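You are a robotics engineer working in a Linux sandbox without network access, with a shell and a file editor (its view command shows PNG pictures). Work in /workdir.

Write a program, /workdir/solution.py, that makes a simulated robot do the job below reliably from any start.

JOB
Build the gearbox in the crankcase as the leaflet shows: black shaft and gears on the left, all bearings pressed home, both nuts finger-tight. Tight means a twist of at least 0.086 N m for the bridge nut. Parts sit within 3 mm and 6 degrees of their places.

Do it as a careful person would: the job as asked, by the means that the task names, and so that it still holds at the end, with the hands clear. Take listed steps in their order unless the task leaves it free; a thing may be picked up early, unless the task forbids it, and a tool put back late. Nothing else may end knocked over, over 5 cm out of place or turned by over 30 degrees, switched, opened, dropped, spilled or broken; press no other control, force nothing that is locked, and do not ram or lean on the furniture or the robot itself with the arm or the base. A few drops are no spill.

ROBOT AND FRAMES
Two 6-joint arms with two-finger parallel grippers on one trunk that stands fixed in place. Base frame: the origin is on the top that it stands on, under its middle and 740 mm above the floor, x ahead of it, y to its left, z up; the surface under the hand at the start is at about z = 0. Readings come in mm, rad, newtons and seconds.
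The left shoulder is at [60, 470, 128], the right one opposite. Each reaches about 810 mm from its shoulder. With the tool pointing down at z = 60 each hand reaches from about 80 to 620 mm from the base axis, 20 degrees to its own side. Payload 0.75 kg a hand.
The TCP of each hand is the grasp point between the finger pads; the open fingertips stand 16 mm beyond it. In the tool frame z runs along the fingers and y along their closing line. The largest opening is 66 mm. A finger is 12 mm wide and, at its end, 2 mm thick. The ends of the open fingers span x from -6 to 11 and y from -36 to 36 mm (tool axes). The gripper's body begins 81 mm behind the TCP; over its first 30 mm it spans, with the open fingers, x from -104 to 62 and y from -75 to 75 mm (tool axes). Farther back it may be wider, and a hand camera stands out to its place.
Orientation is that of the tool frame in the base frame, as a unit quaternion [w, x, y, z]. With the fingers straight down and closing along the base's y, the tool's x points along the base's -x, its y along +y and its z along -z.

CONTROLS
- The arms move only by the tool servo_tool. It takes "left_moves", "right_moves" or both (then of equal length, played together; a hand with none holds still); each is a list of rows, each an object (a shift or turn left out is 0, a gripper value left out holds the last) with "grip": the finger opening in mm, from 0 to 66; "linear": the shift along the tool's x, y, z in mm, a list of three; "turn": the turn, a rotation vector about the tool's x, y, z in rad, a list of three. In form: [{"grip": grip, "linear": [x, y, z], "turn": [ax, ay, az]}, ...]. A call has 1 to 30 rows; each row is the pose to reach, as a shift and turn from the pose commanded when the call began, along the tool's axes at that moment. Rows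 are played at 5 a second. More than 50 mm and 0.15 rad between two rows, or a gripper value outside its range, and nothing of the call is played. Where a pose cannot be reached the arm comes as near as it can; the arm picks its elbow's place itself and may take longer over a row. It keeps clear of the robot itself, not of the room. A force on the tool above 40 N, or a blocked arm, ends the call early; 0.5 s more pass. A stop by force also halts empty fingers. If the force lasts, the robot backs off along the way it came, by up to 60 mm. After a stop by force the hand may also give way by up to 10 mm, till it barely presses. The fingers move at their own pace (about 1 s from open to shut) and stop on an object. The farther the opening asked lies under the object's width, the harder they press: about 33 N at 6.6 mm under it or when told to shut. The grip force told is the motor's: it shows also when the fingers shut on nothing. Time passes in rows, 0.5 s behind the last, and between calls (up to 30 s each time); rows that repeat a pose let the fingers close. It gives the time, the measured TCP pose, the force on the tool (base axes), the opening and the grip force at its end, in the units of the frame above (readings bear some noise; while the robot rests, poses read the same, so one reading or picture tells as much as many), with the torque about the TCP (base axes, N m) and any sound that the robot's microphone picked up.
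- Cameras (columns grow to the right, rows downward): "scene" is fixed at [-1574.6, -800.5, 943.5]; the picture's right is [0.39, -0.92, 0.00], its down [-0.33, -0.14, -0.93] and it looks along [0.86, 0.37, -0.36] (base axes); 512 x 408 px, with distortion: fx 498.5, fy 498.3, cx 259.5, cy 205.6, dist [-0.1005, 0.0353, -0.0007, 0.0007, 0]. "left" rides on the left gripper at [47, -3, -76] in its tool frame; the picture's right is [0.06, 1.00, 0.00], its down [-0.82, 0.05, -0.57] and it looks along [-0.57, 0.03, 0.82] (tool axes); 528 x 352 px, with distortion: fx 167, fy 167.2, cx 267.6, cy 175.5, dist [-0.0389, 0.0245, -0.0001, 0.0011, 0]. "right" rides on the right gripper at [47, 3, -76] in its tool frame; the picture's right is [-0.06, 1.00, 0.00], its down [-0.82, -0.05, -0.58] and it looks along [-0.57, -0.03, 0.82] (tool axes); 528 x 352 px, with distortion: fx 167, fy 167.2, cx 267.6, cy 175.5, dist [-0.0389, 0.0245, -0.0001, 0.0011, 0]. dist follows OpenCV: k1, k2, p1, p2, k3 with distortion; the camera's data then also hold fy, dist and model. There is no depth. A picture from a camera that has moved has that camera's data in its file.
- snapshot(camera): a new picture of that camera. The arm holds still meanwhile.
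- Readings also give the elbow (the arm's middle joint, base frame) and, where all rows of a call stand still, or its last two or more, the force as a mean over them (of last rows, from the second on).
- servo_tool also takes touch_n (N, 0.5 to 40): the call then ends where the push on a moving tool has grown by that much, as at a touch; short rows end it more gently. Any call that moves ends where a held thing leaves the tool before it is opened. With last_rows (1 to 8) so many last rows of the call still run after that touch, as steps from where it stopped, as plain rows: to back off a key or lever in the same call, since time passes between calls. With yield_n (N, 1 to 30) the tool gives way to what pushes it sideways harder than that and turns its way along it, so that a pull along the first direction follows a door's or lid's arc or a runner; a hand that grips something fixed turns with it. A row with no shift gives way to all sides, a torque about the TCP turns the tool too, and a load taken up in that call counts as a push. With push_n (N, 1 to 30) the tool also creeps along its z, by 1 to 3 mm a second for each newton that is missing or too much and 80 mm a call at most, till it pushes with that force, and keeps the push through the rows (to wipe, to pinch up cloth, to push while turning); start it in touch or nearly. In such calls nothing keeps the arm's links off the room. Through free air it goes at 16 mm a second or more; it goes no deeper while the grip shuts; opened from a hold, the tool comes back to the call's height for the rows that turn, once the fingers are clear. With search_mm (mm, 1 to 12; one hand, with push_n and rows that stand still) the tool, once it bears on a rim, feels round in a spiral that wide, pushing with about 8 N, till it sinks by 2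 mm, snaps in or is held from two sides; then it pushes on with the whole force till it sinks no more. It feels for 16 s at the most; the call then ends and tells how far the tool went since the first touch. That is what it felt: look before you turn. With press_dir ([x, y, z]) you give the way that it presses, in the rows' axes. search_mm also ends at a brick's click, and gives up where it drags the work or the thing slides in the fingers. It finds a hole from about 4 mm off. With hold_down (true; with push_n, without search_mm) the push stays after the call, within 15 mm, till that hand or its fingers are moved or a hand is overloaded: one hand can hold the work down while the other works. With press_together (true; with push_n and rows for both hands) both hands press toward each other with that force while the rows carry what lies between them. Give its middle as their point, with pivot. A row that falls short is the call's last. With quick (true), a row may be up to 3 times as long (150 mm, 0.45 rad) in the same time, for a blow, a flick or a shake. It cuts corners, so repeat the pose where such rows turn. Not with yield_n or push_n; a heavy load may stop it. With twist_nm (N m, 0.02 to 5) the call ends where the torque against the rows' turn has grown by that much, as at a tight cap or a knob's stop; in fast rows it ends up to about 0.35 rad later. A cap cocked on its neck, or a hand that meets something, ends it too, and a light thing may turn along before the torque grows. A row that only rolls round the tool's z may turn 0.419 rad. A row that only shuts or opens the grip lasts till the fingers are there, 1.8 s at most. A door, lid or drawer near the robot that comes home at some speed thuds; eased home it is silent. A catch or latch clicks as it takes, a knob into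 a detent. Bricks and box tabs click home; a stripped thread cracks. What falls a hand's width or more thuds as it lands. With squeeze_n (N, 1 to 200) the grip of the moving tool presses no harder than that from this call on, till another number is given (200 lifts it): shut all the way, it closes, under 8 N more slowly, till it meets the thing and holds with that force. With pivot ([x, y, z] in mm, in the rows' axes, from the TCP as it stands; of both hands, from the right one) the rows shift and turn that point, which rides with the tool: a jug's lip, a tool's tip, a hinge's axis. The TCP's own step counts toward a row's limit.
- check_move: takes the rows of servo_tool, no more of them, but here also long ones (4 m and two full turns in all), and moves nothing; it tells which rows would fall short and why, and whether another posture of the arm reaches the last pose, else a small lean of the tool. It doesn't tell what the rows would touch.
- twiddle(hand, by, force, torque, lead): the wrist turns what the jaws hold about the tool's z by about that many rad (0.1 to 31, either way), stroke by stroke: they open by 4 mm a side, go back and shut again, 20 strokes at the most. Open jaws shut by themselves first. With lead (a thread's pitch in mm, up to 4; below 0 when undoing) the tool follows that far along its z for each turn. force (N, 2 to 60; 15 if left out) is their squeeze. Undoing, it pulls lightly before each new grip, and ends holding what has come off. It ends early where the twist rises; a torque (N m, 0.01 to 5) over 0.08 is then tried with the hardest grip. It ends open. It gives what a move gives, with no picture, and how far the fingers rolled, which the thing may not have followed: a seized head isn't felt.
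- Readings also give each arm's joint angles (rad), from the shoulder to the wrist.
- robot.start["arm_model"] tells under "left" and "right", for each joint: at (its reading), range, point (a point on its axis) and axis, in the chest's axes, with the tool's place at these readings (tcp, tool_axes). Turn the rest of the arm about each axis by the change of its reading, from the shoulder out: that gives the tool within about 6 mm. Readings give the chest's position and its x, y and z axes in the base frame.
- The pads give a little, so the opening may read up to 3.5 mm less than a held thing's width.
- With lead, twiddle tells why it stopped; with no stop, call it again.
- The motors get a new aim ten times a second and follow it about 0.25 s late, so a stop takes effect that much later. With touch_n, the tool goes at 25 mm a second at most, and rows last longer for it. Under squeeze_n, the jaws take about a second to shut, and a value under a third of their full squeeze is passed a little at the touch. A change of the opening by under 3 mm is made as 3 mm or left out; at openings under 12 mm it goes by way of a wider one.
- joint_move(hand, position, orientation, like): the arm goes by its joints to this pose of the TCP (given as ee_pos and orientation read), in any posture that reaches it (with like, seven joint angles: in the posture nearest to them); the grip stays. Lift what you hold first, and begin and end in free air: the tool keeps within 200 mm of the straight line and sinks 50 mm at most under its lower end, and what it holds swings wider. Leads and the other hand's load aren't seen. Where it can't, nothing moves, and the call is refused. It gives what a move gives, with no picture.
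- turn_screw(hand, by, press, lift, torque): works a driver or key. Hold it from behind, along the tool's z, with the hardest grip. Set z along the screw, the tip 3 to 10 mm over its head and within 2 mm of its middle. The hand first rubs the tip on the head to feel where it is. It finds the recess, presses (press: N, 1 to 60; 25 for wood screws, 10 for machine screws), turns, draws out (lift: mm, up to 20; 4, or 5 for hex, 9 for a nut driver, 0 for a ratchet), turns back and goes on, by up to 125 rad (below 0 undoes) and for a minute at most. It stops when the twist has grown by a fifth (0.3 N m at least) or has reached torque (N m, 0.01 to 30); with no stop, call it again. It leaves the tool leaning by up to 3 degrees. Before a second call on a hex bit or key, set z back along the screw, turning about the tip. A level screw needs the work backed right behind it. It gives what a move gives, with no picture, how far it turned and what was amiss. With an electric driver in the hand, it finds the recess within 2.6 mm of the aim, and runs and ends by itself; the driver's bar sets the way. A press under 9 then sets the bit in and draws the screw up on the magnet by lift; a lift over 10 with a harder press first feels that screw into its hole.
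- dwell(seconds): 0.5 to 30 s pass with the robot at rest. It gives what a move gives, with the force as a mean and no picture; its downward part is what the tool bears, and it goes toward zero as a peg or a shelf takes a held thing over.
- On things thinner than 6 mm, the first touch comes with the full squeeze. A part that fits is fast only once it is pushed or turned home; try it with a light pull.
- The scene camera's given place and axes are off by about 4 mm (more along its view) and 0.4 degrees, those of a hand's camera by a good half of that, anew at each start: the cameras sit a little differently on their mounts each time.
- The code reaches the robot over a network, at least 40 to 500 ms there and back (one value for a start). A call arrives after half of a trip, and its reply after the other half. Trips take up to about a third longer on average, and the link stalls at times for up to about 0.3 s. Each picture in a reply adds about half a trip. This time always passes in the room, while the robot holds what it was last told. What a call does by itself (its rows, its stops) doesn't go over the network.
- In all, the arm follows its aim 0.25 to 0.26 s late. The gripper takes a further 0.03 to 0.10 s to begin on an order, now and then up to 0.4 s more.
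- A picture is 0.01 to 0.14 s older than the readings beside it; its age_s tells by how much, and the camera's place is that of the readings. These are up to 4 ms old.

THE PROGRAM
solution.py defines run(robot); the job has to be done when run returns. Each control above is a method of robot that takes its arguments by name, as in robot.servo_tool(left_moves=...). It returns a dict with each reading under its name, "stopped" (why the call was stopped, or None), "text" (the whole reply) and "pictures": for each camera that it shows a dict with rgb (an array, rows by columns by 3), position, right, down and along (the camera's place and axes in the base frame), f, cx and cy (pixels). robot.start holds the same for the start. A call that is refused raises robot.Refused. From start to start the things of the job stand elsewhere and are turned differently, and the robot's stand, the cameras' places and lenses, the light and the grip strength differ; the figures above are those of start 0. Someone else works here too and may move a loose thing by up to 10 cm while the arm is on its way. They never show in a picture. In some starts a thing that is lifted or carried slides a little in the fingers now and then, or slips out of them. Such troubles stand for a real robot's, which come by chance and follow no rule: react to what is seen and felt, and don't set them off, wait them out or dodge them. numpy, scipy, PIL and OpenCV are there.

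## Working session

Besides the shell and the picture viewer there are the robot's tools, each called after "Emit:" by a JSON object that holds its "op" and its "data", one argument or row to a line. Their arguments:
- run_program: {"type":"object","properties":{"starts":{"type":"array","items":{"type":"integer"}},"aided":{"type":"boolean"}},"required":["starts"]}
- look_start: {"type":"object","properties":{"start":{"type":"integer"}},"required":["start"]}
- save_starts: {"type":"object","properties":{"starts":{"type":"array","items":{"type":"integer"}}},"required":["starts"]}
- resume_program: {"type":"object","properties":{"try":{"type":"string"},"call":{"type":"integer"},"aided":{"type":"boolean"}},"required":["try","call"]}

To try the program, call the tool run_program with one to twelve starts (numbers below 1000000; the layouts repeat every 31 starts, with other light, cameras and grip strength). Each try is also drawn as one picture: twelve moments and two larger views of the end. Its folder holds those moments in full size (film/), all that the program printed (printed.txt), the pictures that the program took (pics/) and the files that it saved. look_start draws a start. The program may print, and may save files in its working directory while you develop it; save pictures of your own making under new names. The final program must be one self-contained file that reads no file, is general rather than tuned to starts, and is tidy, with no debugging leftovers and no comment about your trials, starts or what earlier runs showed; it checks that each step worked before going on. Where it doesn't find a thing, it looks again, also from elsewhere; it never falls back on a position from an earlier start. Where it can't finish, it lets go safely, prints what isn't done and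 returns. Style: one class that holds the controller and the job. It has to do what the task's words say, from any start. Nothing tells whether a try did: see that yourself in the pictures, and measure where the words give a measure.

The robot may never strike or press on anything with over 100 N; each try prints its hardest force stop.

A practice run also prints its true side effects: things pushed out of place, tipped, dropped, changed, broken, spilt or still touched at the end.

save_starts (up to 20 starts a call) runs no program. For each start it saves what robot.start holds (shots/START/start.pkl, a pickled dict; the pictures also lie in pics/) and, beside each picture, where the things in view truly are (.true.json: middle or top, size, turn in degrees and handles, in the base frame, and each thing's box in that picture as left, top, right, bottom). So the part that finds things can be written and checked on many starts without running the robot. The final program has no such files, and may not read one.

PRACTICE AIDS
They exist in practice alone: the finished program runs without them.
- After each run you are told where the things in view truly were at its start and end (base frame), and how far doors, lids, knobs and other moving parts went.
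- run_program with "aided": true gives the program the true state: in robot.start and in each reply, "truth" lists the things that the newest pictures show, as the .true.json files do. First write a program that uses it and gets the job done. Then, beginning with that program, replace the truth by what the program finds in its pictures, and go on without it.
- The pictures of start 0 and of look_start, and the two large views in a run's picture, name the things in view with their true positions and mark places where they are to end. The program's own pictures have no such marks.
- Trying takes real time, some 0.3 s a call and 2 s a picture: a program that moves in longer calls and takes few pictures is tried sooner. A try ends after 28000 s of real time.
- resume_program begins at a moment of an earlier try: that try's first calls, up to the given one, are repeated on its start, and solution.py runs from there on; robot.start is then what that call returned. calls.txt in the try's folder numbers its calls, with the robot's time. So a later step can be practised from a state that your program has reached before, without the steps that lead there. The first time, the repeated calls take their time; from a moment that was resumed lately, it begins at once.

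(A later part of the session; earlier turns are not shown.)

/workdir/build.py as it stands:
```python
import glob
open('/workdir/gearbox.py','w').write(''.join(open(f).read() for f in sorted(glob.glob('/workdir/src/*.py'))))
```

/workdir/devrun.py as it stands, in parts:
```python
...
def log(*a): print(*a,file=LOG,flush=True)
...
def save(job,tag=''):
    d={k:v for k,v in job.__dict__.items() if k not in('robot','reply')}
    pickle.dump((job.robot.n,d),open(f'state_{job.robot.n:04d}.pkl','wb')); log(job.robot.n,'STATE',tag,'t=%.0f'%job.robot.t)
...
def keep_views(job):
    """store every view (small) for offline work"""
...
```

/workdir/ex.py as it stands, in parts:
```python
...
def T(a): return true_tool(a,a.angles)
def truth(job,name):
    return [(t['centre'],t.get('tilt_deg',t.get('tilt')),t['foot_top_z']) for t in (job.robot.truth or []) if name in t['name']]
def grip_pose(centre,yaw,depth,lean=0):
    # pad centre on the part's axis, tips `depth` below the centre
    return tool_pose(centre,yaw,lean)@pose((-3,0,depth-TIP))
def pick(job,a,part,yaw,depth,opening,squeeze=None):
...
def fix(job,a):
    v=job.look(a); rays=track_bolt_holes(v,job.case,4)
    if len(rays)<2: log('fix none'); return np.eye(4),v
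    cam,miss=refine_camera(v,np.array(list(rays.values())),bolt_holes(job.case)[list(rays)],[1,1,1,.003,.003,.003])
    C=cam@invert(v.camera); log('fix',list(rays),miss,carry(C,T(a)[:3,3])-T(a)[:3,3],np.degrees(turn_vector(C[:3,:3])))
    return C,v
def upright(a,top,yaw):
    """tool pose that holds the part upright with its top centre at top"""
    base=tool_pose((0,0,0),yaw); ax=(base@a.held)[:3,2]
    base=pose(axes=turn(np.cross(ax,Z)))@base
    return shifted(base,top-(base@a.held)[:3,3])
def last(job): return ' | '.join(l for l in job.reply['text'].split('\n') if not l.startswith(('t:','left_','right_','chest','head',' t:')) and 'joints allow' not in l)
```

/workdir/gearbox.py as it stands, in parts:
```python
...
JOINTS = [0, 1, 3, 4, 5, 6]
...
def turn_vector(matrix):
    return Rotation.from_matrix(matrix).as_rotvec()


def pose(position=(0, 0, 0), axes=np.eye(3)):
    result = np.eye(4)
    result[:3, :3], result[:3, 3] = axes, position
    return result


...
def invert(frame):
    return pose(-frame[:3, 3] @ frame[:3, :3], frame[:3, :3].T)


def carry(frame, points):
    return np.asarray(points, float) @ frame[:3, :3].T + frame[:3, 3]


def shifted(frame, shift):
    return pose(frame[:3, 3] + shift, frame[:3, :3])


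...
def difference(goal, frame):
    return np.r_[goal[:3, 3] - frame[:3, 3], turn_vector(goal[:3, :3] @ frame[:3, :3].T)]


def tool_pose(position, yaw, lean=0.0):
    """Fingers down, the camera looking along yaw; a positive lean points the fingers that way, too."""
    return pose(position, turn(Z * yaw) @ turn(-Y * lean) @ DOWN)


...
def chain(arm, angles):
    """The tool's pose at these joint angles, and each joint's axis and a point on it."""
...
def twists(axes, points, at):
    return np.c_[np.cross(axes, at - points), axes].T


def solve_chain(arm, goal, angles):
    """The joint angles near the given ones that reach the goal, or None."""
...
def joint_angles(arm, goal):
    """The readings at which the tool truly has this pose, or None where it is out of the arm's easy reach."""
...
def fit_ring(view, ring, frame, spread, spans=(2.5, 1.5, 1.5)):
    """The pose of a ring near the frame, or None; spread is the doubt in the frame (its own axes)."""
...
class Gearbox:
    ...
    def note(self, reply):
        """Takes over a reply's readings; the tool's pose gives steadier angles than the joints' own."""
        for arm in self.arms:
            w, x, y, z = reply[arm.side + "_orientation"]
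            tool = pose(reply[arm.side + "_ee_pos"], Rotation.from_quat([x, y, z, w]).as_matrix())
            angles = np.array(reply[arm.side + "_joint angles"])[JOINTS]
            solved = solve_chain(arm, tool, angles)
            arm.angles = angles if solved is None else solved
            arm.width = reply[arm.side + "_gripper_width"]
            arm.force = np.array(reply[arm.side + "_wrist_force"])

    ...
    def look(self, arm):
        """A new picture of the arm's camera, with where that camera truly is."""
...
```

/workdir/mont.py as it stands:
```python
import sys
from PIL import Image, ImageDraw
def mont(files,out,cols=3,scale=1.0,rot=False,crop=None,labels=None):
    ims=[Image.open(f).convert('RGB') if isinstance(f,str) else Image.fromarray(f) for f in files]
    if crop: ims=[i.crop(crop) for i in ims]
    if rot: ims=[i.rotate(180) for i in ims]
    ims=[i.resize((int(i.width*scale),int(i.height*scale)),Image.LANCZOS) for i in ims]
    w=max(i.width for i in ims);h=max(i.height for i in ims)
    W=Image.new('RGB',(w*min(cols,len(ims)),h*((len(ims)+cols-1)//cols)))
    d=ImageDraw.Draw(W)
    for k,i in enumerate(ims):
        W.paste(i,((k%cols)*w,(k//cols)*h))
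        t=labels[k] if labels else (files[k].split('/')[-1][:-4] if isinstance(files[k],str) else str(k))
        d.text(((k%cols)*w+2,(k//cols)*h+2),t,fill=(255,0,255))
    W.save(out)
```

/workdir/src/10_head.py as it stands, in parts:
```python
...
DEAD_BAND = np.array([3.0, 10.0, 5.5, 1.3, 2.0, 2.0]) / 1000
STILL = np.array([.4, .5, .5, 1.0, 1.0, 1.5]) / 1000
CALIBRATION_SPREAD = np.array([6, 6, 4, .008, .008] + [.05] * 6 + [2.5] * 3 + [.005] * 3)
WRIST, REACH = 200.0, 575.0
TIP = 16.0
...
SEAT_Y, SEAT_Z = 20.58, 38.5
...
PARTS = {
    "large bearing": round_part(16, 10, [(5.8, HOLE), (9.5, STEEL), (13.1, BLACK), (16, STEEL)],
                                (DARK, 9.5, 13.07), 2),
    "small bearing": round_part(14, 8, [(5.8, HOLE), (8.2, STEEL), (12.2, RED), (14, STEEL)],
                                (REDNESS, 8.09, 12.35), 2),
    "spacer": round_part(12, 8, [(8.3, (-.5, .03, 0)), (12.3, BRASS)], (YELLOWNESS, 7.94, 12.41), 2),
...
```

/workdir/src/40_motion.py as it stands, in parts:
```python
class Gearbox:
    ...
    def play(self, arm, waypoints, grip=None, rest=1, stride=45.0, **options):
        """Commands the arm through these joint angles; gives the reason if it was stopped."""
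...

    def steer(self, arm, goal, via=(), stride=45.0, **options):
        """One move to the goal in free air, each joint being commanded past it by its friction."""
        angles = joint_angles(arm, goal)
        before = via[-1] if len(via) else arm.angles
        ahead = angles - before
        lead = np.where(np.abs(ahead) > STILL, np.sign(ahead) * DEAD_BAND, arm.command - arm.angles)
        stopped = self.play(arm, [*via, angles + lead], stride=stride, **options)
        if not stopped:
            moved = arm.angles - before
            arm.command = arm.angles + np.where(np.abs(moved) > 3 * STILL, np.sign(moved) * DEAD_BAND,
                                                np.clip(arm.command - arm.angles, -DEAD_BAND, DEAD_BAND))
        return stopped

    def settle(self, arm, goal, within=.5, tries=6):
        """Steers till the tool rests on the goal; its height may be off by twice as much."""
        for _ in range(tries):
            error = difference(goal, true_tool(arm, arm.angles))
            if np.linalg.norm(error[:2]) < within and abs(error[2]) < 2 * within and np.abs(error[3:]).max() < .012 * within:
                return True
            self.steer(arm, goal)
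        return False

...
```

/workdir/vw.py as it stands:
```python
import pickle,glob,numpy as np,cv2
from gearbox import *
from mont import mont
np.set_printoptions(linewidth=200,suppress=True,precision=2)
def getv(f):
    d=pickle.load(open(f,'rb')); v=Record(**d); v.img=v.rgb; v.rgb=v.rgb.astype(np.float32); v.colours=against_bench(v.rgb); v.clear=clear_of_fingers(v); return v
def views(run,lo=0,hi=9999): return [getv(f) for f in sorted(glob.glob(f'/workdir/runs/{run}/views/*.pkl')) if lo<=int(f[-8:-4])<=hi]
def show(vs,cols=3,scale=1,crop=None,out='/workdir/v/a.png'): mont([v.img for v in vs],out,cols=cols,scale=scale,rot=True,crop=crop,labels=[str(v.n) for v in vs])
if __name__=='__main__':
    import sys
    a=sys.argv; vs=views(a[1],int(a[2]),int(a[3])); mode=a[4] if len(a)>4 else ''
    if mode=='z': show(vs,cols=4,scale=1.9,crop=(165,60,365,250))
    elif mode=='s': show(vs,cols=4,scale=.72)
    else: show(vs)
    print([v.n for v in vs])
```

View /workdir/v/a.png

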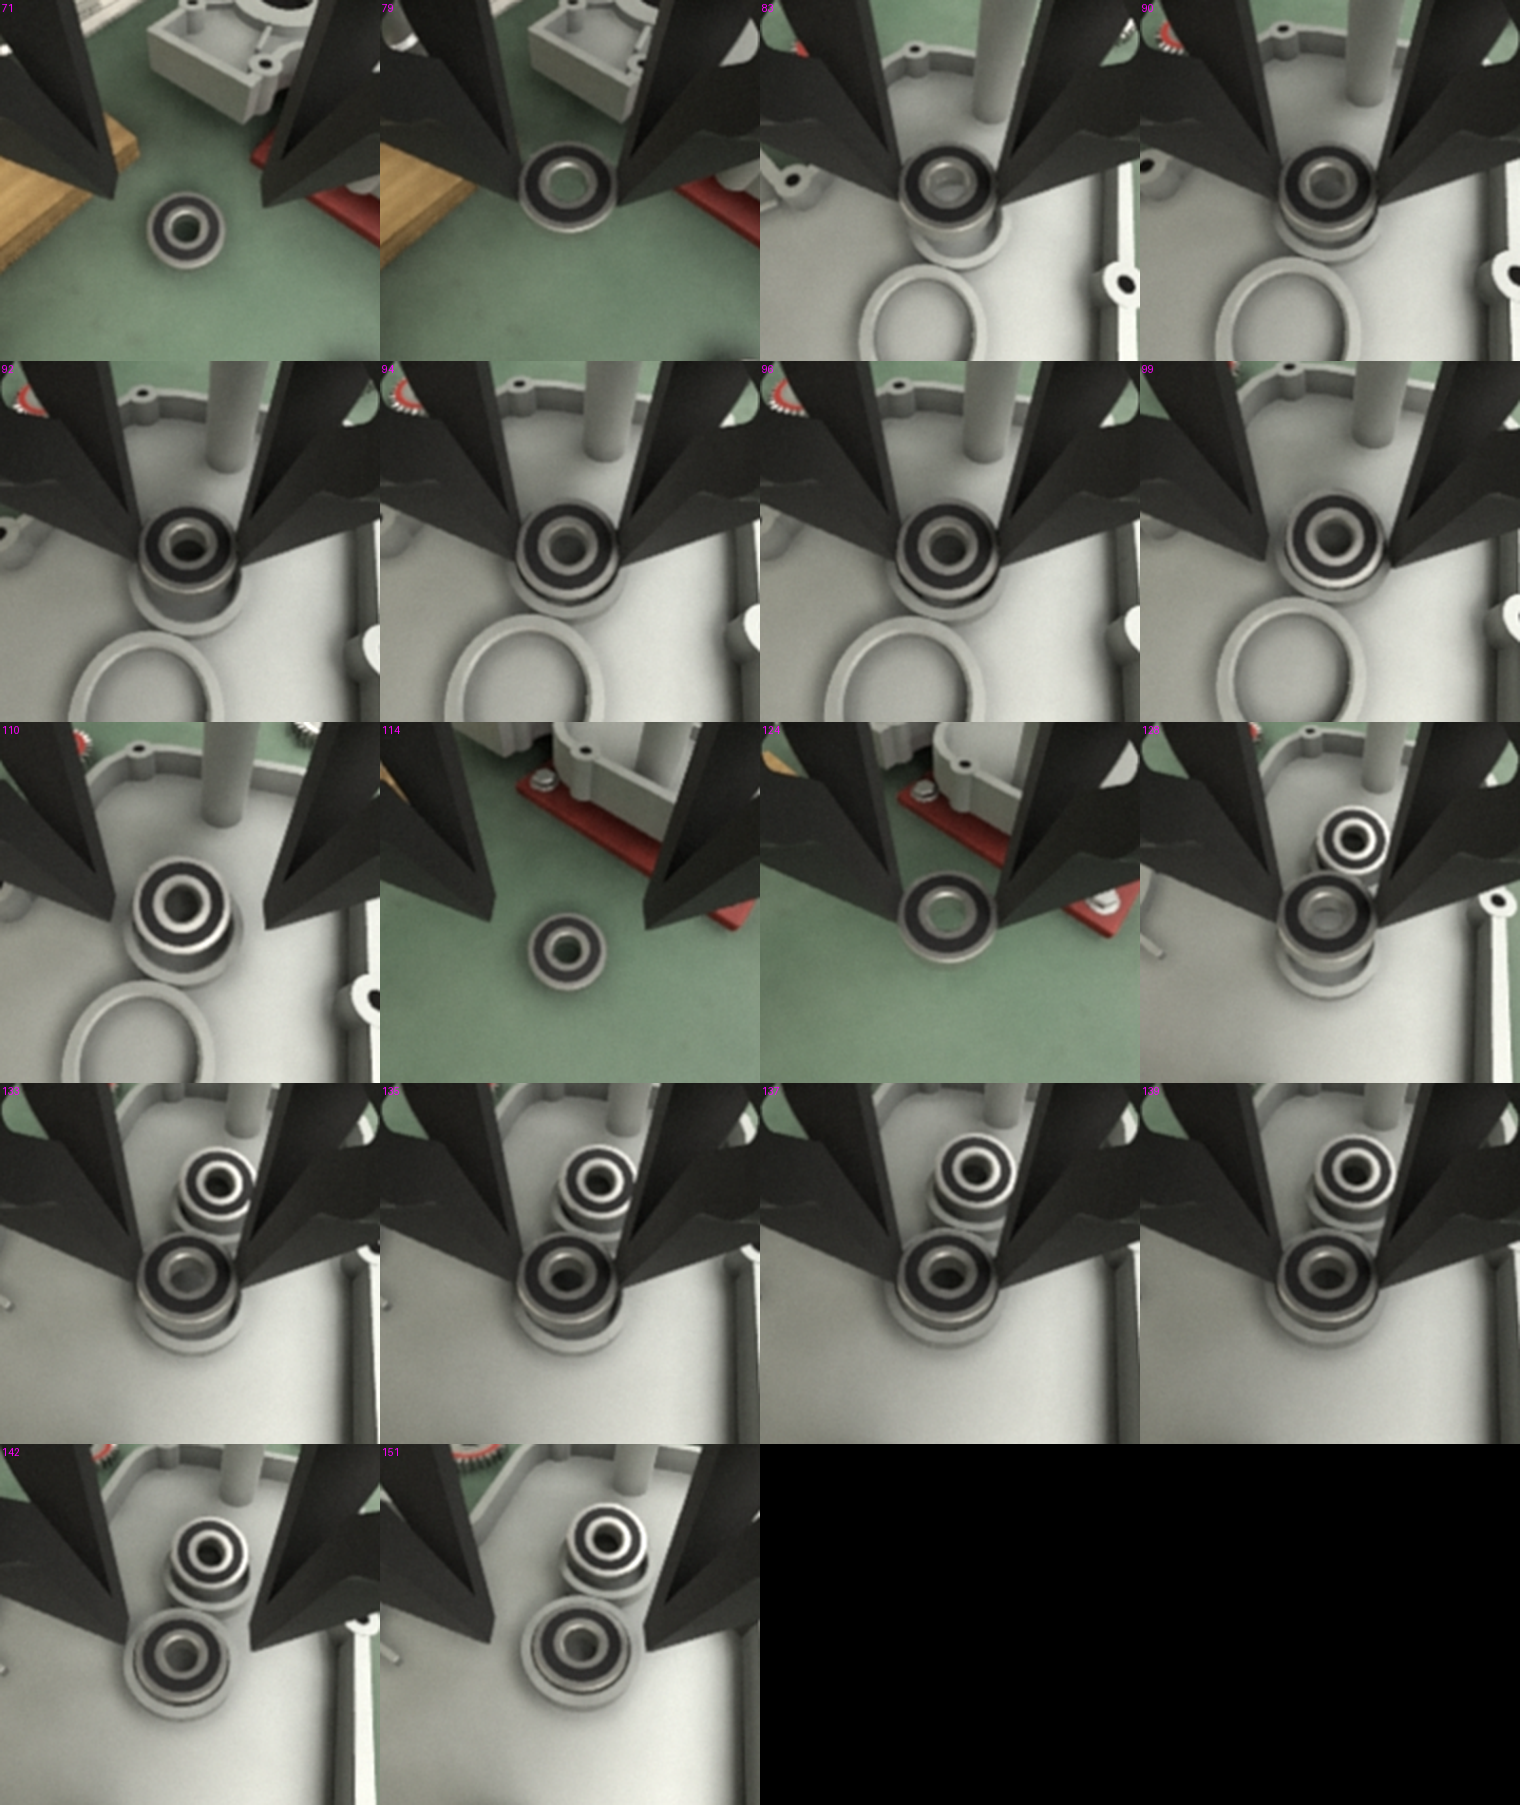

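```bash
cd /workdir
python3 - <<'EOF'
p='/workdir/src/40_motion.py';s=open(p).read()
a=s.index('    def steer(');b=s.index('    def settle(')
s=s[:a]+'''    def shift(self, arm, goal, force=(0, 0, 0), via=(), **options):
        """Moves to the goal, each joint being commanded past it by its friction and by what the force takes."""
        angles, start = joint_angles(arm, goal), via[-1] if len(via) else arm.angles
        tool, axes, points = chain(arm, angles)
        load = twists(axes, points, tool[:3, 3])[:3].T @ force / STIFFNESS
        ahead = angles + load - start
        lead = np.sign(ahead) * DEAD_BAND * (np.abs(ahead) > STILL)
        return self.play(arm, [*via, start + lead, angles + load + lead], **options)

    def steer(self, arm, goal, via=(), **options):
        """A move in free air, after which the way that each joint went tells where its command lies."""
        start = via[-1] if len(via) else arm.angles
        stopped = self.shift(arm, goal, via=via, **options)
        if not stopped:
            moved = arm.angles - start
            arm.command = arm.angles + np.where(np.abs(moved) > 2 * STILL, np.sign(moved) * DEAD_BAND,
                                                np.clip(arm.command - arm.angles, -DEAD_BAND, DEAD_BAND))
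        return stopped

'''+s[b:]
open(p,'w').write(s)
p='/workdir/src/10_head.py';s=open(p).read()
s=s.replace("STILL = np.array([.4, .5, .5, 1.0, 1.0, 1.5]) / 1000","STILL = np.array([.5, .7, .7, 1.3, 1.3, 3.0]) / 1000\nSTIFFNESS = np.array([43, 265, 227, 78, 37, 10.4]) * 1000")
open(p,'w').write(s)
EOF
python3 build.py
cat >> ex.py <<'EOF'
SPIRAL=[(0,0),(0,0),(.6,0),(0,.6),(-.6,0),(0,-.6),(1,1),(-1,1),(-1,-1),(1,-1)]
def insert(job,a,C,rim_top,yaw,sink=3.5,need=2,hover=2.5):
    """rim_top: where the part's top centre is as its bottom meets the rim"""
    where=lambda:(C@T(a)@a.held)[:3,3]-rim_top
    for dx,dy in SPIRAL:
        goal=invert(C)@upright(a,rim_top+(dx,dy,0),yaw)
        n=job.robot.n; ok=job.settle(a,shifted(goal,hover*Z),within=.4); w0=where()
        job.shift(a,shifted(goal,-sink*Z),stride=2,rest=2); log(job.robot.n,'try',(dx,dy),ok,job.robot.n-n,w0,'->',where(),a.force)
        if where()[2]<-need: return goal,where
        job.shift(a,shifted(goal,hover*Z))
    return None,where
def tomine(job):
    A=[];B=[]
    for p in job.parts:
        c=min((np.array(t['centre'][:2]) for t in job.robot.start['truth']),key=lambda c:np.linalg.norm(c-p.top[:2]))
        if np.linalg.norm(c-p.top[:2])<15: A.append(c@(1,1j));B.append(p.top[:2]@(1,1j))
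    s,o=np.polyfit(A,B,1)
    return lambda x,y,z:np.array([((x+1j*y)*s+o).real,((x+1j*y)*s+o).imag,z])
EOF
cat > solution.py <<'EOF'
import sys; sys.path.insert(0,'/workdir')
from ex import *
def run(robot):
    job=load(Gearbox,robot,'/workdir/runs/008_start10/state_0068.pkl'); keep_views(job)
    L,R=job.arms
    for part,side,py in zip([p for p in job.parts if p.name=='large bearing'],(-1,1),(-1.6,-.9)):
        pick(job,L,part,py,5,44)
        seat=carry(job.case,(0,side*SEAT_Y,SEAT_Z)); yaw=-np.pi/2+.25
        job.steer(L,upright(L,seat+Z*115,yaw)); job.steer(L,upright(L,seat+Z*20,yaw),rest=2)
        C,v=fix(job,L)
        goal,where=insert(job,L,C,seat+10*Z,yaw); job.look(L)
        job.play(L,[],grip=38,rest=2); log('open',where(),L.force)
        job.steer(L,shifted(goal,4*Z)); v=job.look(L); log(truth(job,'large'))
        v.camera=C@v.camera; r=fit_ring(v,PARTS[part.name].ring,pose(seat+2*Z),[2,2,3,.1,.1]); log('ring',r[:3,3]-seat,np.degrees(r[:2,2]))
        job.play(L,[],grip=22); g=invert(C)@grip_pose(seat+Z*2.5,yaw,0); job.settle(L,shifted(g,4*Z),within=.7)
        tip=lambda:carry(C@T(L),(3,0,16))-seat
        job.shift(L,shifted(g,-2*Z),stride=3); log('touch',tip(),L.force)
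        g=T(L); lead=L.command-L.angles; q=L.angles.copy(); J=twists(*chain(L,q)[1:],chain(L,q)[0][:3,3])[:3]
        for f in (10,15,20,30):
            job.play(L,[q+lead+J.T@(-f*Z)/STIFFNESS],stride=8); log('press',f,tip(),L.force,last(job))
        job.play(L,[q-lead],stride=12); log('unload',tip(),L.force)
        job.steer(L,shifted(g,20*Z),grip=50,rest=2); log('up',tip()); v=job.look(L); log(truth(job,'large'))
        v.camera=C@v.camera; r=fit_ring(v,PARTS[part.name].ring,pose(seat+2*Z),[2,2,3,.1,.1]); log('ring',r[:3,3]-seat,np.degrees(r[:2,2]))
        job.steer(L,shifted(T(L),100*Z)); save(job)
    job.steer(L,tool_pose((330,260,220),0))
    save(job)
EOF
```

```text
(no output)
```

Emit:
{"op": "resume_program", "data": {
  "try": "008_start10",
  "call": 68,
  "aided": true
}}

```text
start 10: the program crashed; ended at 192 s after 14 calls; force stops 2, the hardest at 41 N; side effects: none; picture: runs/015_start10/film.png
truly, at the start (base frame, mm): main shaft middle [354.0, 311.0, 42.0], turned 119.0 degrees; output shaft middle [412.0, 221.0, 56.0], turned -92.0 degrees; white ringed silver gear middle [219.0, -167.0, 6.0], turned -88.0 degrees; red ringed black gear middle [204.0, 312.0, 6.0], turned 91.0 degrees; red ringed silver gear middle [401.0, -78.0, 6.0], turned -102.0 degrees; yellow ringed black gear middle [131.0, 308.0, 6.0], turned 60.0 degrees; yellow ringed silver gear middle [86.0, -167.0, 6.0], turned -108.0 degrees; blue ringed black gear middle [135.0, 206.0, 6.0], turned -47.0 degrees; blue ringed silver gear middle [147.0, -255.0, 6.0], turned -17.0 degrees; brass spacer middle [420.0, 367.0, 4.0], turned 89.0 degrees; brass spacer middle [208.0, 503.0, 4.0], turned 165.0 degrees; bearing bridge middle [541.0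, -202.0, 5.0], turned 165.0 degrees; front sprocket middle [368.0, -415.0, 6.0], turned -142.0 degrees; large bearing middle [345.0, 212.0, 5.0], turned -71.0 degrees; large bearing middle [256.0, 221.0, 5.0], turned 83.0 degrees; small bearing middle [292.0, 371.0, 4.0], turned -73.0 degrees
truly, at the end (base frame, mm): main shaft middle [354.0, 311.0, 42.0], turned 119.0 degrees; output shaft middle [413.0, 220.0, 56.0], turned -92.0 degrees; white ringed silver gear middle [219.0, -167.0, 6.0], turned -88.0 degrees; red ringed black gear middle [204.0, 312.0, 6.0], turned 91.0 degrees; red ringed silver gear middle [401.0, -78.0, 6.0], turned -102.0 degrees; yellow ringed black gear middle [131.0, 308.0, 6.0], turned 60.0 degrees; yellow ringed silver gear middle [86.0, -167.0, 6.0], turned -108.0 degrees; blue ringed black gear middle [135.0, 206.0, 6.0], turned -47.0 degrees; blue ringed silver gear middle [147.0, -255.0, 6.0], turned -17.0 degrees; brass spacer middle [420.0, 367.0, 4.0], turned 89.0 degrees; brass spacer middle [208.0, 503.0, 4.0], turned 165.0 degrees; bearing bridge middle [541.0, -202.0, 5.0], turned 165.0 degrees; front sprocket middle [368.0, -415.0, 6.0], turned -142.0 degrees; large bearing middle [345.0, 212.0, 5.0], turned -71.0 degrees; large bearing middle [256.0, 221.0, 5.0], turned 83.0 degrees; small bearing middle [292.0, 371.0, 4.0], turned -73.0 degrees
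Traceback (most recent call last):
  File "solution.py", line 7, in run
    pick(job,L,part,py,5,44)
    ~~~~^^^^^^^^^^^^^^^^^^^^
  File "/workdir/ex.py", line 23, in pick
    r=fit_ring(v,k.ring,T(a)@held,[2,2,2,.05,.05]); h2=invert(T(a))@r; log('held',held[:3,3],h2[:3,3],np.degrees(turn_vector(held[:3,:3].T@h2[:3,:3]))); held=h2
                                                       ~~~~~~~~~~~~^~
ValueError: matmul: Input operand 1 does not have enough dimensions (has 0, gufunc core with signature (n?,k),(k,m?)->(n?,m?) requires 1)
```

```bash
cd /workdir; cut -c1-220 runs/015_start10/log.txt
```

```text
located large bearing [342.17 216.99  10.05] [ 0.44 -0.48  0.05]
76 STOPPED servo_tool stopped in row 3 (left hand): the force on the tool passed its limit at 40 N (the readings are from after the stop); the commanded pose is now the measured one
79 STOPPED servo_tool stopped in row 3 (left hand): the force on the tool passed its limit at 41 N (the readings are from after the stop); the commanded pose is now the measured one
at grip False [-4.72  3.66 -9.62]
closed 0.0 24.9 [-4.82  3.78 -9.81]
lifted 0.0 [ 0.8  0.1 -4.7]
```

```bash
cd /workdir; python3 - <<'EOF'
p='/workdir/src/40_motion.py';s=open(p).read()
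s=s.replace('''        if not stopped:
            moved = arm.angles - start''','''        if not stopped and np.linalg.norm(arm.force) > CONTACT + WEIGHT * (arm.held is not None):
            return "blocked"
        if not stopped:
            moved = arm.angles - start''')
s=s.replace('''            self.steer(arm, goal)
        return False''','''            if self.steer(arm, goal):
                break
        return False''')
open(p,'w').write(s)
p='/workdir/src/10_head.py';s=open(p).read()
s=s.replace("WRIST, REACH =","CONTACT, WEIGHT = 9.0, 2.0\nWRIST, REACH =")
open(p,'w').write(s)
EOF
python3 build.py; sed -i 's/(-1,1),(-1.6,-.9)/(-1,1),(0,-.9)/' solution.py; cat runs/0*/texts.txt | grep -h 'wrist_force' | python3 -c "
import sys,numpy as np
F=np.array([eval(l.split(':')[1]) for l in sys.stdin]); print(np.percentile(np.linalg.norm(F,axis=1),[50,90,95,98,99]))"; grep -h wrist_force runs/008*/texts.txt | python3 -c "
import sys,numpy as np
F=np.array([eval(l.split(':')[1]) for l in sys.stdin]); print(np.percentile(np.linalg.norm(F,axis=1),[50,90,95,98,100]),np.abs(F).max(0))"
```

```text
[ 2.52190326  6.83571444  8.27428045 11.31272126 21.0819837 ]
[3.57174259 6.90562656 7.49168756 8.30743082 9.59635347] [6.5 8.3 3.9]
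```

Emit:
{"op": "resume_program", "data": {
  "try": "008_start10",
  "call": 68,
  "aided": true
}}

```text
start 10: the program crashed; ended at 318 s after 94 calls; force stops 0; side effects: none; picture: runs/016_start10/film.png
truly, at the start (base frame, mm): main shaft middle [354.0, 311.0, 42.0], turned 119.0 degrees; output shaft middle [412.0, 221.0, 56.0], turned -92.0 degrees; white ringed silver gear middle [219.0, -167.0, 6.0], turned -88.0 degrees; red ringed black gear middle [204.0, 312.0, 6.0], turned 91.0 degrees; red ringed silver gear middle [401.0, -78.0, 6.0], turned -102.0 degrees; yellow ringed black gear middle [131.0, 308.0, 6.0], turned 60.0 degrees; yellow ringed silver gear middle [86.0, -167.0, 6.0], turned -108.0 degrees; blue ringed black gear middle [135.0, 206.0, 6.0], turned -47.0 degrees; blue ringed silver gear middle [147.0, -255.0, 6.0], turned -17.0 degrees; brass spacer middle [420.0, 367.0, 4.0], turned 89.0 degrees; brass spacer middle [208.0, 503.0, 4.0], turned 165.0 degrees; bearing bridge middle [541.0, -202.0, 5.0], turned 165.0 degrees; front sprocket middle [368.0, -415.0, 6.0], turned -142.0 degrees; large bearing middle [345.0, 212.0, 5.0], turned -71.0 degrees; large bearing middle [256.0, 221.0, 5.0], turned 83.0 degrees; small bearing middle [292.0, 371.0, 4.0], turned -73.0 degrees
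truly, at the end (base frame, mm): main shaft middle [354.0, 311.0, 42.0], turned 119.0 degrees; output shaft middle [412.0, 221.0, 56.0], turned -92.0 degrees; white ringed silver gear middle [219.0, -167.0, 6.0], turned -88.0 degrees; red ringed black gear middle [204.0, 312.0, 6.0], turned 91.0 degrees; red ringed silver gear middle [401.0, -78.0, 6.0], turned -102.0 degrees; yellow ringed black gear middle [131.0, 308.0, 6.0], turned 60.0 degrees; yellow ringed silver gear middle [86.0, -167.0, 6.0], turned -108.0 degrees; blue ringed black gear middle [135.0, 206.0, 6.0], turned -47.0 degrees; blue ringed silver gear middle [147.0, -255.0, 6.0], turned -17.0 degrees; brass spacer middle [208.0, 503.0, 4.0], turned 165.0 degrees; bearing bridge middle [541.0, -202.0, 5.0], turned 165.0 degrees; front sprocket middle [368.0, -415.0, 6.0], turned -142.0 degrees; large bearing middle [277.0, 28.0, 41.0], turned -147.0 degrees; large bearing middle [256.0, 221.0, 5.0], turned 83.0 degrees; small bearing middle [292.0, 371.0, 4.0], turned -73.0 degrees; bridge nut middle [337.0, -208.0, 5.0], turned -117.0 degrees
Traceback (most recent call last):
  File "solution.py", line 13, in run
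    job.steer(L,shifted(goal,4*Z)); v=job.look(L); log(truth(job,'large'))
                ~~~~~~~^^^^^^^^^^
  File "/workdir/gearbox.py", line 112, in shifted
    return pose(frame[:3, 3] + shift, frame[:3, :3])
                ~~~~~^^^^^^^
TypeError: 'NoneType' object is not subscriptable
```

```bash
cd /workdir; cut -c1-220 runs/016_start10/log.txt
```

```text
located large bearing [342.23 217.4   10.05] [ 0.49 -0.07  0.05]
at grip True [ 0.14 -0.18  0.34]
closed 30.8 32.4 [-0.38  0.2   0.27]
lifted 30.8 [ 0.  -0.4 -4.3]
held [ 3.39  0.22 10.73] [ 3.3  -0.35  9.81] [-0.12 -0.19  0.  ]
fix [1, 3, 4, 5] [0.1  0.15 0.01 0.1 ] [0.09 0.16 0.02] [ 0.02  0.06 -0.01]
87 try (0, 0) True 3 [-0.28 -0.22  2.14] -> [-0.24 -0.65 -1.22] [-0.4  0.9  9. ]
95 try (0, 0) False 7 [-0.16  1.18  1.2 ] -> [ 1.03 -1.08  1.88] [-1.   3.9  0.5]
103 try (0.6, 0) False 7 [0.98 0.9  3.36] -> [ 0.02 -0.65 -1.07] [-0.9  0.4  6.7]
111 try (0, 0.6) False 7 [0.39 0.37 3.55] -> [ 0.02 -0.65 -1.27] [-0.8 -1.   5.2]
119 try (-0.6, 0) False 7 [-0.88  0.44  2.52] -> [-0.   -1.45 -0.35] [-1.1  2.4  4.4]
127 try (0, -0.6) False 7 [-0.23 -0.94  1.18] -> [-0.2   0.15 -1.26] [-1.2  2.4  3.3]
135 try (1, 1) False 7 [-0.54  2.74  1.63] -> [ 0.29  0.75 -0.28] [-2.3  3.7  2. ]
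143 try (-1, 1) False 7 [-1.06  0.96  2.4 ] -> [-1.09  0.54 -0.09] [ 0.  -0.1  2.2]
151 try (-1, -1) False 7 [ 0.18 -1.38  2.35] -> [-0.36 -1.49 -0.01] [0.6 0.7 5.6]
159 try (1, -1) False 7 [ 0.01  0.63 -0.12] -> [ 0.09 -0.36 -0.78] [-3.4  7.1  5.4]
open [ 2.1  -1.85  3.93] [ 0.6 -2.4 -2.8]
```

```bash
cd /workdir; python3 - <<'EOF'
import re,numpy as np,pickle
from gearbox import *
np.set_printoptions(precision=1,suppress=True,linewidth=200)
t=open('runs/016_start10/texts.txt').read().split('### ')[1:]
for b in t:
    n=int(b.split()[0])
    if 82<=n<=104 and 'left_ee_pos' in b:
        g=lambda k:re.search(k+r': (.*)',b).group(1)
        print(n,b.split('\n')[0][-22:],g('t'),g('left_ee_pos'),g('left_wrist_force'),g('left_torque'),g('left_joint angles'))
EOF
python3 vw.py 016_start10 0 999 z
```

```text
82 ol {'left_moves': 12}  192.5 [275.1, 13.8, 162.9] [-3.3, 7.3, -3.5] [-0.15, -0.05, -0.01] [1.141, 0.501, 0.0, 1.072, -0.026, 1.529, -0.19]
83 ool {'left_moves': 6}  194.5 [274.4, 15.8, 70.7] [0.0, -1.8, 1.9] [0.16, 0.02, -0.02] [1.136, 0.536, 0.0, 1.323, -0.019, 1.232, -0.188]
85 ool {'left_moves': 3}  196.4 [274.1, 16.3, 63.2] [0.0, -1.0, 3.2] [0.14, -0.02, -0.01] [1.136, 0.545, 0.0, 1.333, -0.019, 1.215, -0.188]
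86 ool {'left_moves': 3}  197.8 [273.7, 15.2, 62.1] [-3.5, 6.6, -0.7] [-0.1, -0.12, -0.02] [1.136, 0.552, 0.0, 1.326, -0.014, 1.22, -0.19]
87 ool {'left_moves': 8}  200.2 [273.7, 14.8, 58.8] [-0.4, 0.9, 9.0] [0.23, 0.02, -0.02] [1.136, 0.552, 0.0, 1.337, -0.014, 1.204, -0.19]
88 ool {'left_moves': 3}  201.7 [274.3, 15.3, 61.1] [0.2, -0.1, -3.2] [-0.12, -0.02, 0.01] [1.136, 0.552, 0.0, 1.33, -0.017, 1.215, -0.19]
89 ool {'left_moves': 3}  203.1 [274.0, 15.0, 60.7] [2.6, -6.1, -0.7] [0.01, -0.07, 0.0] [1.136, 0.552, 0.0, 1.332, -0.016, 1.211, -0.19]
90 ool {'left_moves': 3}  204.5 [273.9, 15.4, 61.0] [1.4, -4.0, -3.1] [-0.08, -0.13, 0.01] [1.136, 0.55, 0.0, 1.333, -0.014, 1.213, -0.192]
91 ool {'left_moves': 3}  205.9 [274.2, 14.7, 63.0] [0.5, 0.0, -3.7] [-0.11, -0.03, 0.03] [1.136, 0.55, 0.0, 1.326, -0.016, 1.218, -0.192]
92 ool {'left_moves': 3}  207.3 [274.7, 14.7, 63.1] [3.1, -7.7, -1.2] [0.13, 0.1, 0.05] [1.136, 0.55, 0.0, 1.328, -0.017, 1.216, -0.192]
93 ool {'left_moves': 3}  208.8 [274.0, 16.3, 61.1] [4.1, -9.9, -0.7] [0.12, 0.11, 0.04] [1.136, 0.546, 0.0, 1.339, -0.017, 1.208, -0.192]
94 ool {'left_moves': 3}  210.2 [273.8, 16.6, 61.2] [-0.3, 1.2, -0.1] [0.07, 0.03, -0.01] [1.136, 0.546, 0.0, 1.339, -0.017, 1.21, -0.192]
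95 ool {'left_moves': 6}  212.2 [274.9, 14.4, 62.0] [-1.0, 3.9, 0.5] [0.17, 0.04, 0.0] [1.136, 0.548, 0.0, 1.335, -0.017, 1.204, -0.192]
96 ool {'left_moves': 3}  213.6 [276.2, 12.1, 67.5] [-2.9, 3.4, -1.4] [-0.12, -0.04, -0.01] [1.136, 0.548, 0.0, 1.314, -0.017, 1.22, -0.185]
97 ool {'left_moves': 3}  215.1 [277.0, 12.4, 68.4] [1.3, -1.8, 0.9] [0.1, -0.02, 0.0] [1.133, 0.548, 0.0, 1.311, -0.014, 1.223, -0.19]
98 ool {'left_moves': 3}  216.5 [273.6, 17.8, 61.5] [1.7, -3.0, 3.8] [0.13, 0.06, -0.01] [1.136, 0.548, 0.0, 1.333, -0.017, 1.223, -0.192]
99 ool {'left_moves': 3}  217.9 [274.9, 16.1, 63.2] [-2.6, 5.1, -0.7] [0.09, 0.08, -0.01] [1.136, 0.548, 0.0, 1.328, -0.021, 1.222, -0.19]
100 ool {'left_moves': 3}  219.4 [273.2, 14.4, 61.6] [0.8, -4.2, 1.6] [0.18, 0.02, -0.03] [1.138, 0.548, 0.0, 1.333, -0.014, 1.211, -0.187]
101 ool {'left_moves': 3}  220.8 [275.3, 15.5, 62.2] [-1.0, 2.7, -1.0] [-0.07, 0.01, 0.03] [1.133, 0.548, 0.0, 1.332, -0.014, 1.211, -0.192]
102 ool {'left_moves': 3}  222.2 [275.0, 16.3, 63.3] [-3.3, 6.6, -1.0] [-0.13, 0.01, 0.05] [1.134, 0.55, 0.0, 1.325, -0.017, 1.225, -0.192]
103 ool {'left_moves': 9}  224.9 [273.9, 14.8, 59.0] [-0.9, 0.4, 6.7] [0.12, 0.08, 0.04] [1.138, 0.552, 0.0, 1.337, -0.017, 1.203, -0.192]
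104 ool {'left_moves': 3}  226.3 [274.1, 16.1, 59.8] [1.0, -2.2, -2.9] [-0.08, 0.0, -0.01] [1.136, 0.552, 0.0, 1.337, -0.019, 1.21, -0.19]
[71, 80, 84, 161]
```

View /workdir/v/a.png

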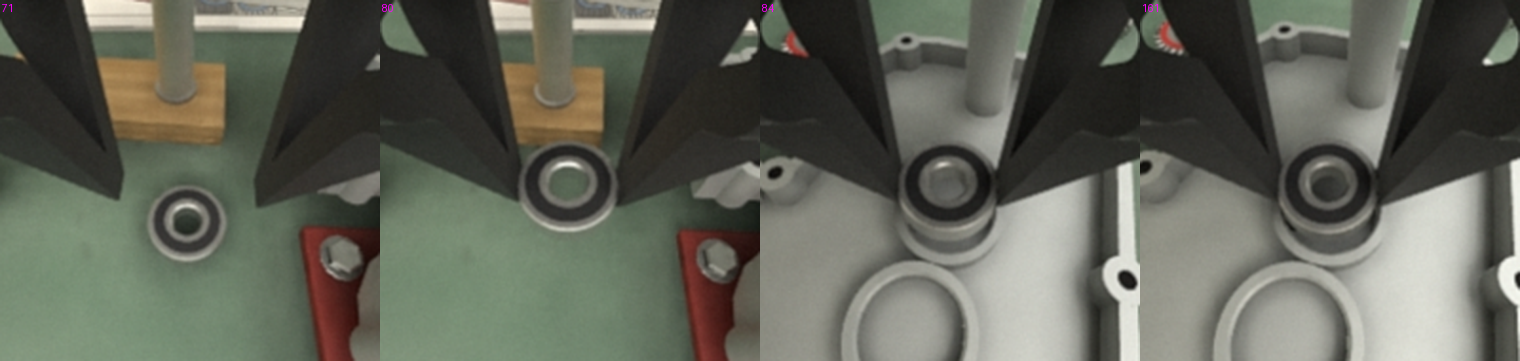

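```bash
cd /workdir; cat > rd.py <<'EOF'
import re,numpy as np,pickle
from gearbox import *
np.set_printoptions(precision=2,suppress=True,linewidth=220)
def replies(run,side='left'):
    for b in open(f'/workdir/runs/{run}/texts.txt').read().split('### ')[1:]:
        if side+'_ee_pos' not in b: continue
        g=lambda k:np.array(eval(re.search(k+r': (.*)',b).group(1)))
        w,x,y,z=g(side+'_orientation')
        yield Record(n=int(b.split()[0]),t=float(g('t')),T=pose(g(side+'_ee_pos'),Rotation.from_quat([x,y,z,w]).as_matrix()),F=g(side+'_wrist_force'),M=g(side+'_torque'),q=g(side+'_joint angles')[JOINTS],elbow=g(side+'_elbow'),text=b)
EOF
cat > t1.py <<'EOF'
from rd import *
n,d=pickle.load(open('runs/008_start10/state_0068.pkl','rb')); L=d['arms'][0]
q0=joint_angles(L,tool_pose((276,90,180),-1.3)); sc=np.array([1,1.5,1.5,1,1,1])/1000
C=[0,20,23,26,29,32,35,32,29,26,23,20,17,14,11,8,5,2,-1,2,5,8,11,14,17,20,23,26,-30,-30,26,26,-30,-30,26,26]
R=list(replies('011_start10'))[-len(C):]
for c,r in zip(C,R):
    q=solve_chain(L,r.T,r.q); T,ax,pt=chain(L,q); tau=-twists(ax,pt,T[:3,3]).T@np.r_[r.F,r.M*1000]/1000
    print('%3d'%c,'slack(read q)',((q0+c*sc-r.q)*1000).round(),'ik-q',((q-r.q)*1000).round(1),'tau',tau,r.elbow)
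EOF
python3 t1.py
```

```text
  0 slack(read q) [ -3.  -6.   9.  13. -19.  -8.] ik-q [ 0.1 -0.5 -0.7 -0.4  0.1 -0.8] tau [-0.36 -0.48 -1.63 -0.24 -1.03 -0.01] [126.  346.  400.1]
 20 slack(read q) [-4. -0. 13. 20. -7. -7.] ik-q [ 1.5  0.   0.6 -1.3 -0.8  0.4] tau [0.12 0.97 0.8  0.11 0.15 0.01] [127.  337.9 395.9]
 23 slack(read q) [-1. -5. 10. 15. -6. -4.] ik-q [ 1.3 -0.5 -0.7 -0.6  1.   1. ] tau [ 0.28  0.37 -0.14  0.19 -0.2  -0.  ] [128.  336.1 395.1]
 26 slack(read q) [-2. -0.  6. 18. -5. -3.] ik-q [-0.6  0.7 -0.6  0.3 -0.4  1.1] tau [ 0.01  0.88  0.84  0.05  0.11 -0.01] [127.  336.  395.1]
 29 slack(read q) [ 1.  1.  7. 14. -2. -0.] ik-q [-1.7  1.7 -0.6  1.2 -0.2 -0.9] tau [-0.35  1.03  0.67 -0.06  0.05  0.03] [128.1 335.  393.9]
 32 slack(read q) [ 1. -5.  7. 15. -4. -4.] ik-q [ 0.5 -1.2  1.5  0.4 -0.8 -1.3] tau [ 0.18  1.04  0.26  0.01 -0.34 -0.03] [128.1 333.  393. ]
 35 slack(read q) [-0. -1.  5. 18. -1. -5.] ik-q [-1.   0.4 -0.7  1.6  0.2 -1.3] tau [-0.05  0.97  1.02 -0.    0.29 -0.02] [128.  332.2 392.7]
 32 slack(read q) [-3. -7.  1. 15. -4. -8.] ik-q [-1.3 -1.5  0.8  1.5 -1.4 -1.5] tau [ 0.46  0.57  0.33  0.19 -0.15  0.02] [128.1 331.8 391.9]
 29 slack(read q) [ -4. -12.  -2.  12.  -7.  -9.] ik-q [ 0.3 -1.7  1.   0.6 -1.2  0.2] tau [ 0.46 -0.78 -1.39  0.21 -0.63  0.  ] [128.1 331.8 391.9]
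 26 slack(read q) [ -4. -16.  -2.  12.  -5.  -8.] ik-q [-1.  -0.6  1.2 -0.3 -0.8 -0. ] tau [ 0.27 -0.79 -1.05  0.11 -0.49  0.  ] [129.  331.8 391.9]
 23 slack(read q) [ -5. -19.  -4.  11.  -8. -10.] ik-q [ 0.5 -0.1  2.2 -1.1 -2.6 -2.1] tau [-0.04 -0.94 -1.01 -0.08 -0.35 -0.04] [128.9 332.9 391.9]
 20 slack(read q) [ -3. -23.  -6.  10.  -7.  -6.] ik-q [ 0.2 -1.   1.5 -0.3 -1.4 -0.2] tau [-0.24 -1.22 -0.78 -0.12 -0.01  0.01] [129.9 333.  393.1]
 17 slack(read q) [ -6. -28.  -6.  12.  -9.  -7.] ik-q [-1.2 -2.2  1.6  0.2 -3.3  1. ] tau [-0.44 -1.45 -0.5  -0.26  0.4  -0.04] [129.9 333.  393.1]
 14 slack(read q) [ -7. -28.  -5.  14.  -8.  -6.] ik-q [-0.5  1.  -2.6 -1.1  2.5  1.4] tau [-0.25 -1.2  -0.36 -0.11  0.31  0.  ] [130.  334.  393.1]
 11 slack(read q) [ -6. -25.  -8.  13.  -2.  -6.] ik-q [ 0.  -2.1  0.9 -0.6 -0.4  1.2] tau [ 0.11 -1.09  0.52  0.01  0.86  0.02] [129.2 336.8 394.9]
  8 slack(read q) [ -8. -25.  -9.  15.  -5.  -7.] ik-q [-0.4  1.5 -1.9  0.8  3.   0.5] tau [ 0.05 -1.51 -0.52 -0.03  0.43 -0.03] [129.2 336.8 394.9]
  5 slack(read q) [ -7. -25.  -7.  12.  -3.  -7.] ik-q [ 1.1 -0.1  0.9 -1.4 -0.2  1.2] tau [ 0.13 -0.46  0.7   0.04  0.71 -0.04] [129.  339.  395.8]
  2 slack(read q) [ -7. -29.  -5.  13.  -6.  -6.] ik-q [-1.4 -1.2  0.3 -0.9  0.2 -0. ] tau [-0.4  -1.16 -0.42 -0.29  0.32 -0.02] [129.  339.  395.8]
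 -1 slack(read q) [ -4. -27.  -9.  13.  -4.  -6.] ik-q [ 1.  -0.6 -0.4 -1.   1.4 -0.4] tau [-0.27 -1.31 -0.56 -0.18  0.15 -0.04] [129.  340.8 396.9]
  2 slack(read q) [ -1. -20.  -4.  15.  -4.  -3.] ik-q [ 0.2 -0.7  0.4 -0.2 -1.1 -1.3] tau [ 0.18 -1.45 -1.42  0.08 -0.23 -0.  ] [129.  342.  397.1]
  5 slack(read q) [  2. -16.   2.  18.  -1.  -0.] ik-q [ 0.8 -0.5  0.7  1.6 -0.4  0.5] tau [ 0.11 -0.14  0.96  0.14  0.68 -0.  ] [128.1 342.  397. ]
  8 slack(read q) [ -1. -11.   5.  15.  -4.  -2.] ik-q [-0.7  1.  -2.4 -0.2  2.3 -0.4] tau [-0.15 -0.22 -0.36 -0.1  -0.06 -0.01] [128.1 341.  396.8]
 11 slack(read q) [-1. -7.  4. 17. -1. -2.] ik-q [-0.8  0.5 -0.6  0.5 -0.2  0.6] tau [-0.07  0.8   1.34  0.07  0.62  0.03] [128.1 341.  396.8]
 14 slack(read q) [ 2. -6.  4. 14. -3. -1.] ik-q [ 0.2 -0.2 -0.4 -0.5  1.7  0.7] tau [ 0.16  0.17 -0.64  0.12 -0.51  0.01] [128. 340. 396.]
 17 slack(read q) [-0. -5.  4. 16. -2. -3.] ik-q [-0.3 -0.5  0.7 -0.7 -1.7  0.2] tau [ 0.15  0.75  0.07  0.07 -0.25  0.02] [128.  339.  396.2]
 20 slack(read q) [ 3. -4.  9. 13. -2. -2.] ik-q [ 1.2 -0.2  0.  -2.3  0.6 -0.8] tau [0.01 0.89 0.56 0.06 0.06 0.01] [128.1 337.9 395. ]
 23 slack(read q) [-0. -3.  5. 16.  1. -4.] ik-q [-0.6  0.4  1.4 -0.6  0.3 -1.6] tau [-0.15  0.77  0.54 -0.06  0.03  0.03] [128.1 336.9 395.2]
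 26 slack(read q) [ 2. -3.  6. 14. -0. -1.] ik-q [-0.  -0.3 -0.8 -1.1 -0.9  2.2] tau [ 0.01  0.49  0.19  0.07 -0.05  0.03] [128.1 336.  394.1]
-30 slack(read q) [-11. -30.  -3.  16. -12. -15.] ik-q [-0.4  0.3 -1.9  0.6  0.2  0.9] tau [-0.18 -0.9  -0.39 -0.14  0.06 -0.02] [125.8 351.9 401.8]
-30 slack(read q) [-11. -28.   3.  18. -10. -15.] ik-q [-0.8 -0.5  0.3  1.4  0.7  0.3] tau [ 0.22 -1.11 -0.34 -0.01  0.23 -0.04] [126. 353. 403.]
 26 slack(read q) [-4. -0.  4. 16.  4. -7.] ik-q [-0.8 -0.1  1.4 -0.6 -1.8 -1.2] tau [-0.49  0.8   0.49 -0.1   0.03  0.06] [127.  336.1 394.9]
 26 slack(read q) [-4. -2. -1. 16.  2. -7.] ik-q [-0.5 -0.5 -1.3 -0.7  1.3 -0.9] tau [0.02 0.29 0.17 0.07 0.03 0.02] [126.9 336.1 394. ]
-30 slack(read q) [ -5. -33.   6.  14. -14.  -5.] ik-q [-0.3 -0.3  1.5  0.7 -1.7  0.3] tau [ 0.13 -1.2  -0.08 -0.    0.46  0.  ] [128.  352.  402.1]
-30 slack(read q) [ -5. -26.   4.  18.  -3.  -5.] ik-q [-0.7  1.5 -1.6  1.2  1.8 -1.1] tau [ 0.15 -0.1   1.35  0.06  1.05 -0.04] [127.  353.1 403.2]
 26 slack(read q) [-4.  4. -2. 19.  9. -5.] ik-q [ 0.6  1.5  1.3 -2.1 -0.3 -0. ] tau [0.2  1.2  0.84 0.15 0.09 0.03] [127.1 337.1 395. ]
 26 slack(read q) [-4. -0. -6. 19.  9. -5.] ik-q [-0.2 -0.4  0.4  0.5 -0.2 -1.1] tau [-0.18  0.28 -0.07 -0.04 -0.21  0.01] [127.1 335.9 395.1]
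```

```bash
cd /workdir; cat >> ex.py <<'EOF'
def approach(job,a,goal,within=.4,tries=5,rise=6,gain=1.,show=True):
    q=joint_angles(a,goal); up=joint_angles(a,shifted(goal,rise*Z))-q
    way=np.where(up>0,-1,1); way[[0,3,5]]=1; lead=way*DEAD_BAND
    E=[]
    for k in range(tries):
        c=q+lead
        job.play(a,[c+up-3.2*lead,c+up-3.2*lead,c+up-.5*lead,c+.6*up,c+.3*up,c+.1*up,c],rest=1)
        e=difference(goal,T(a)); E.append(e[:3])
        a.command=a.command+(a.angles-q)*(gain if k else 1)
        if np.linalg.norm(e[:2])<within and abs(e[2])<1.5: break
    if show: log('   approach',*E)
    return lead
EOF
cat > solution.py <<'EOF'
import sys; sys.path.insert(0,'/workdir')
from ex import *
np.set_printoptions(precision=1)
def run(robot):
    job=load(Gearbox,robot,'/workdir/runs/008_start10/state_0068.pkl'); keep_views(job)
    L,R=job.arms
    for a,p,yaw in ((L,(276,29,170),-1.3),(L,(276,170,160),-1.3),(R,(300,-300,60),.3)):
        job.steer(a,tool_pose((p[0],p[1],190),yaw)); log(p)
        approach(job,a,tool_pose(p,yaw),within=0,tries=8,gain=0); approach(job,a,tool_pose(p,yaw),within=0,tries=8,gain=.5)
        job.steer(a,tool_pose((p[0],p[1],190),yaw))
    part=[p for p in job.parts if p.name=='large bearing'][0]
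    pick(job,L,part,0,4.5,44)
    seat=carry(job.case,(0,-SEAT_Y,SEAT_Z)); yaw=-np.pi/2+.25
    job.steer(L,upright(L,seat+Z*115,yaw)); job.steer(L,upright(L,seat+Z*20,yaw),rest=2)
    C,v=fix(job,L); save(job)
    where=lambda:(C@T(L)@L.held)[:3,3]-seat-10*Z
    for mode in ('plain','yield','search'):
      for dx,dy in ((0,0),(0,.7),(0,-.7),(.7,0)):
        goal=invert(C)@upright(L,seat+(dx,dy,12),yaw); lead=approach(job,L,goal); w0=where()
        if mode=='plain': job.play(L,[L.command+joint_angles(L,shifted(goal,-8*Z))-joint_angles(L,goal)],stride=1.5,rest=2)
        if mode=='yield': job.play(L,[],rest=10,push_n=3,yield_n=1)
        if mode=='search': job.play(L,[],rest=3,push_n=8,search_mm=2)
        w1=where(); F=L.force; t=last(job)
        job.steer(L,shifted(goal,8*Z)); v=job.look(L); v.camera=C@v.camera
        r=fit_ring(v,PARTS[part.name].ring,C@T(L)@L.held,[2,2,2,.1,.1]); h=invert(C@T(L))@r
        log(mode,(dx,dy),w0,'->',w1,F,'slip',h[:3,3]-L.held[:3,3],np.degrees(turn_vector(L.held[:3,:3].T@h[:3,:3])),t[:100]); L.held=h
EOF
```

```text
(no output)
```

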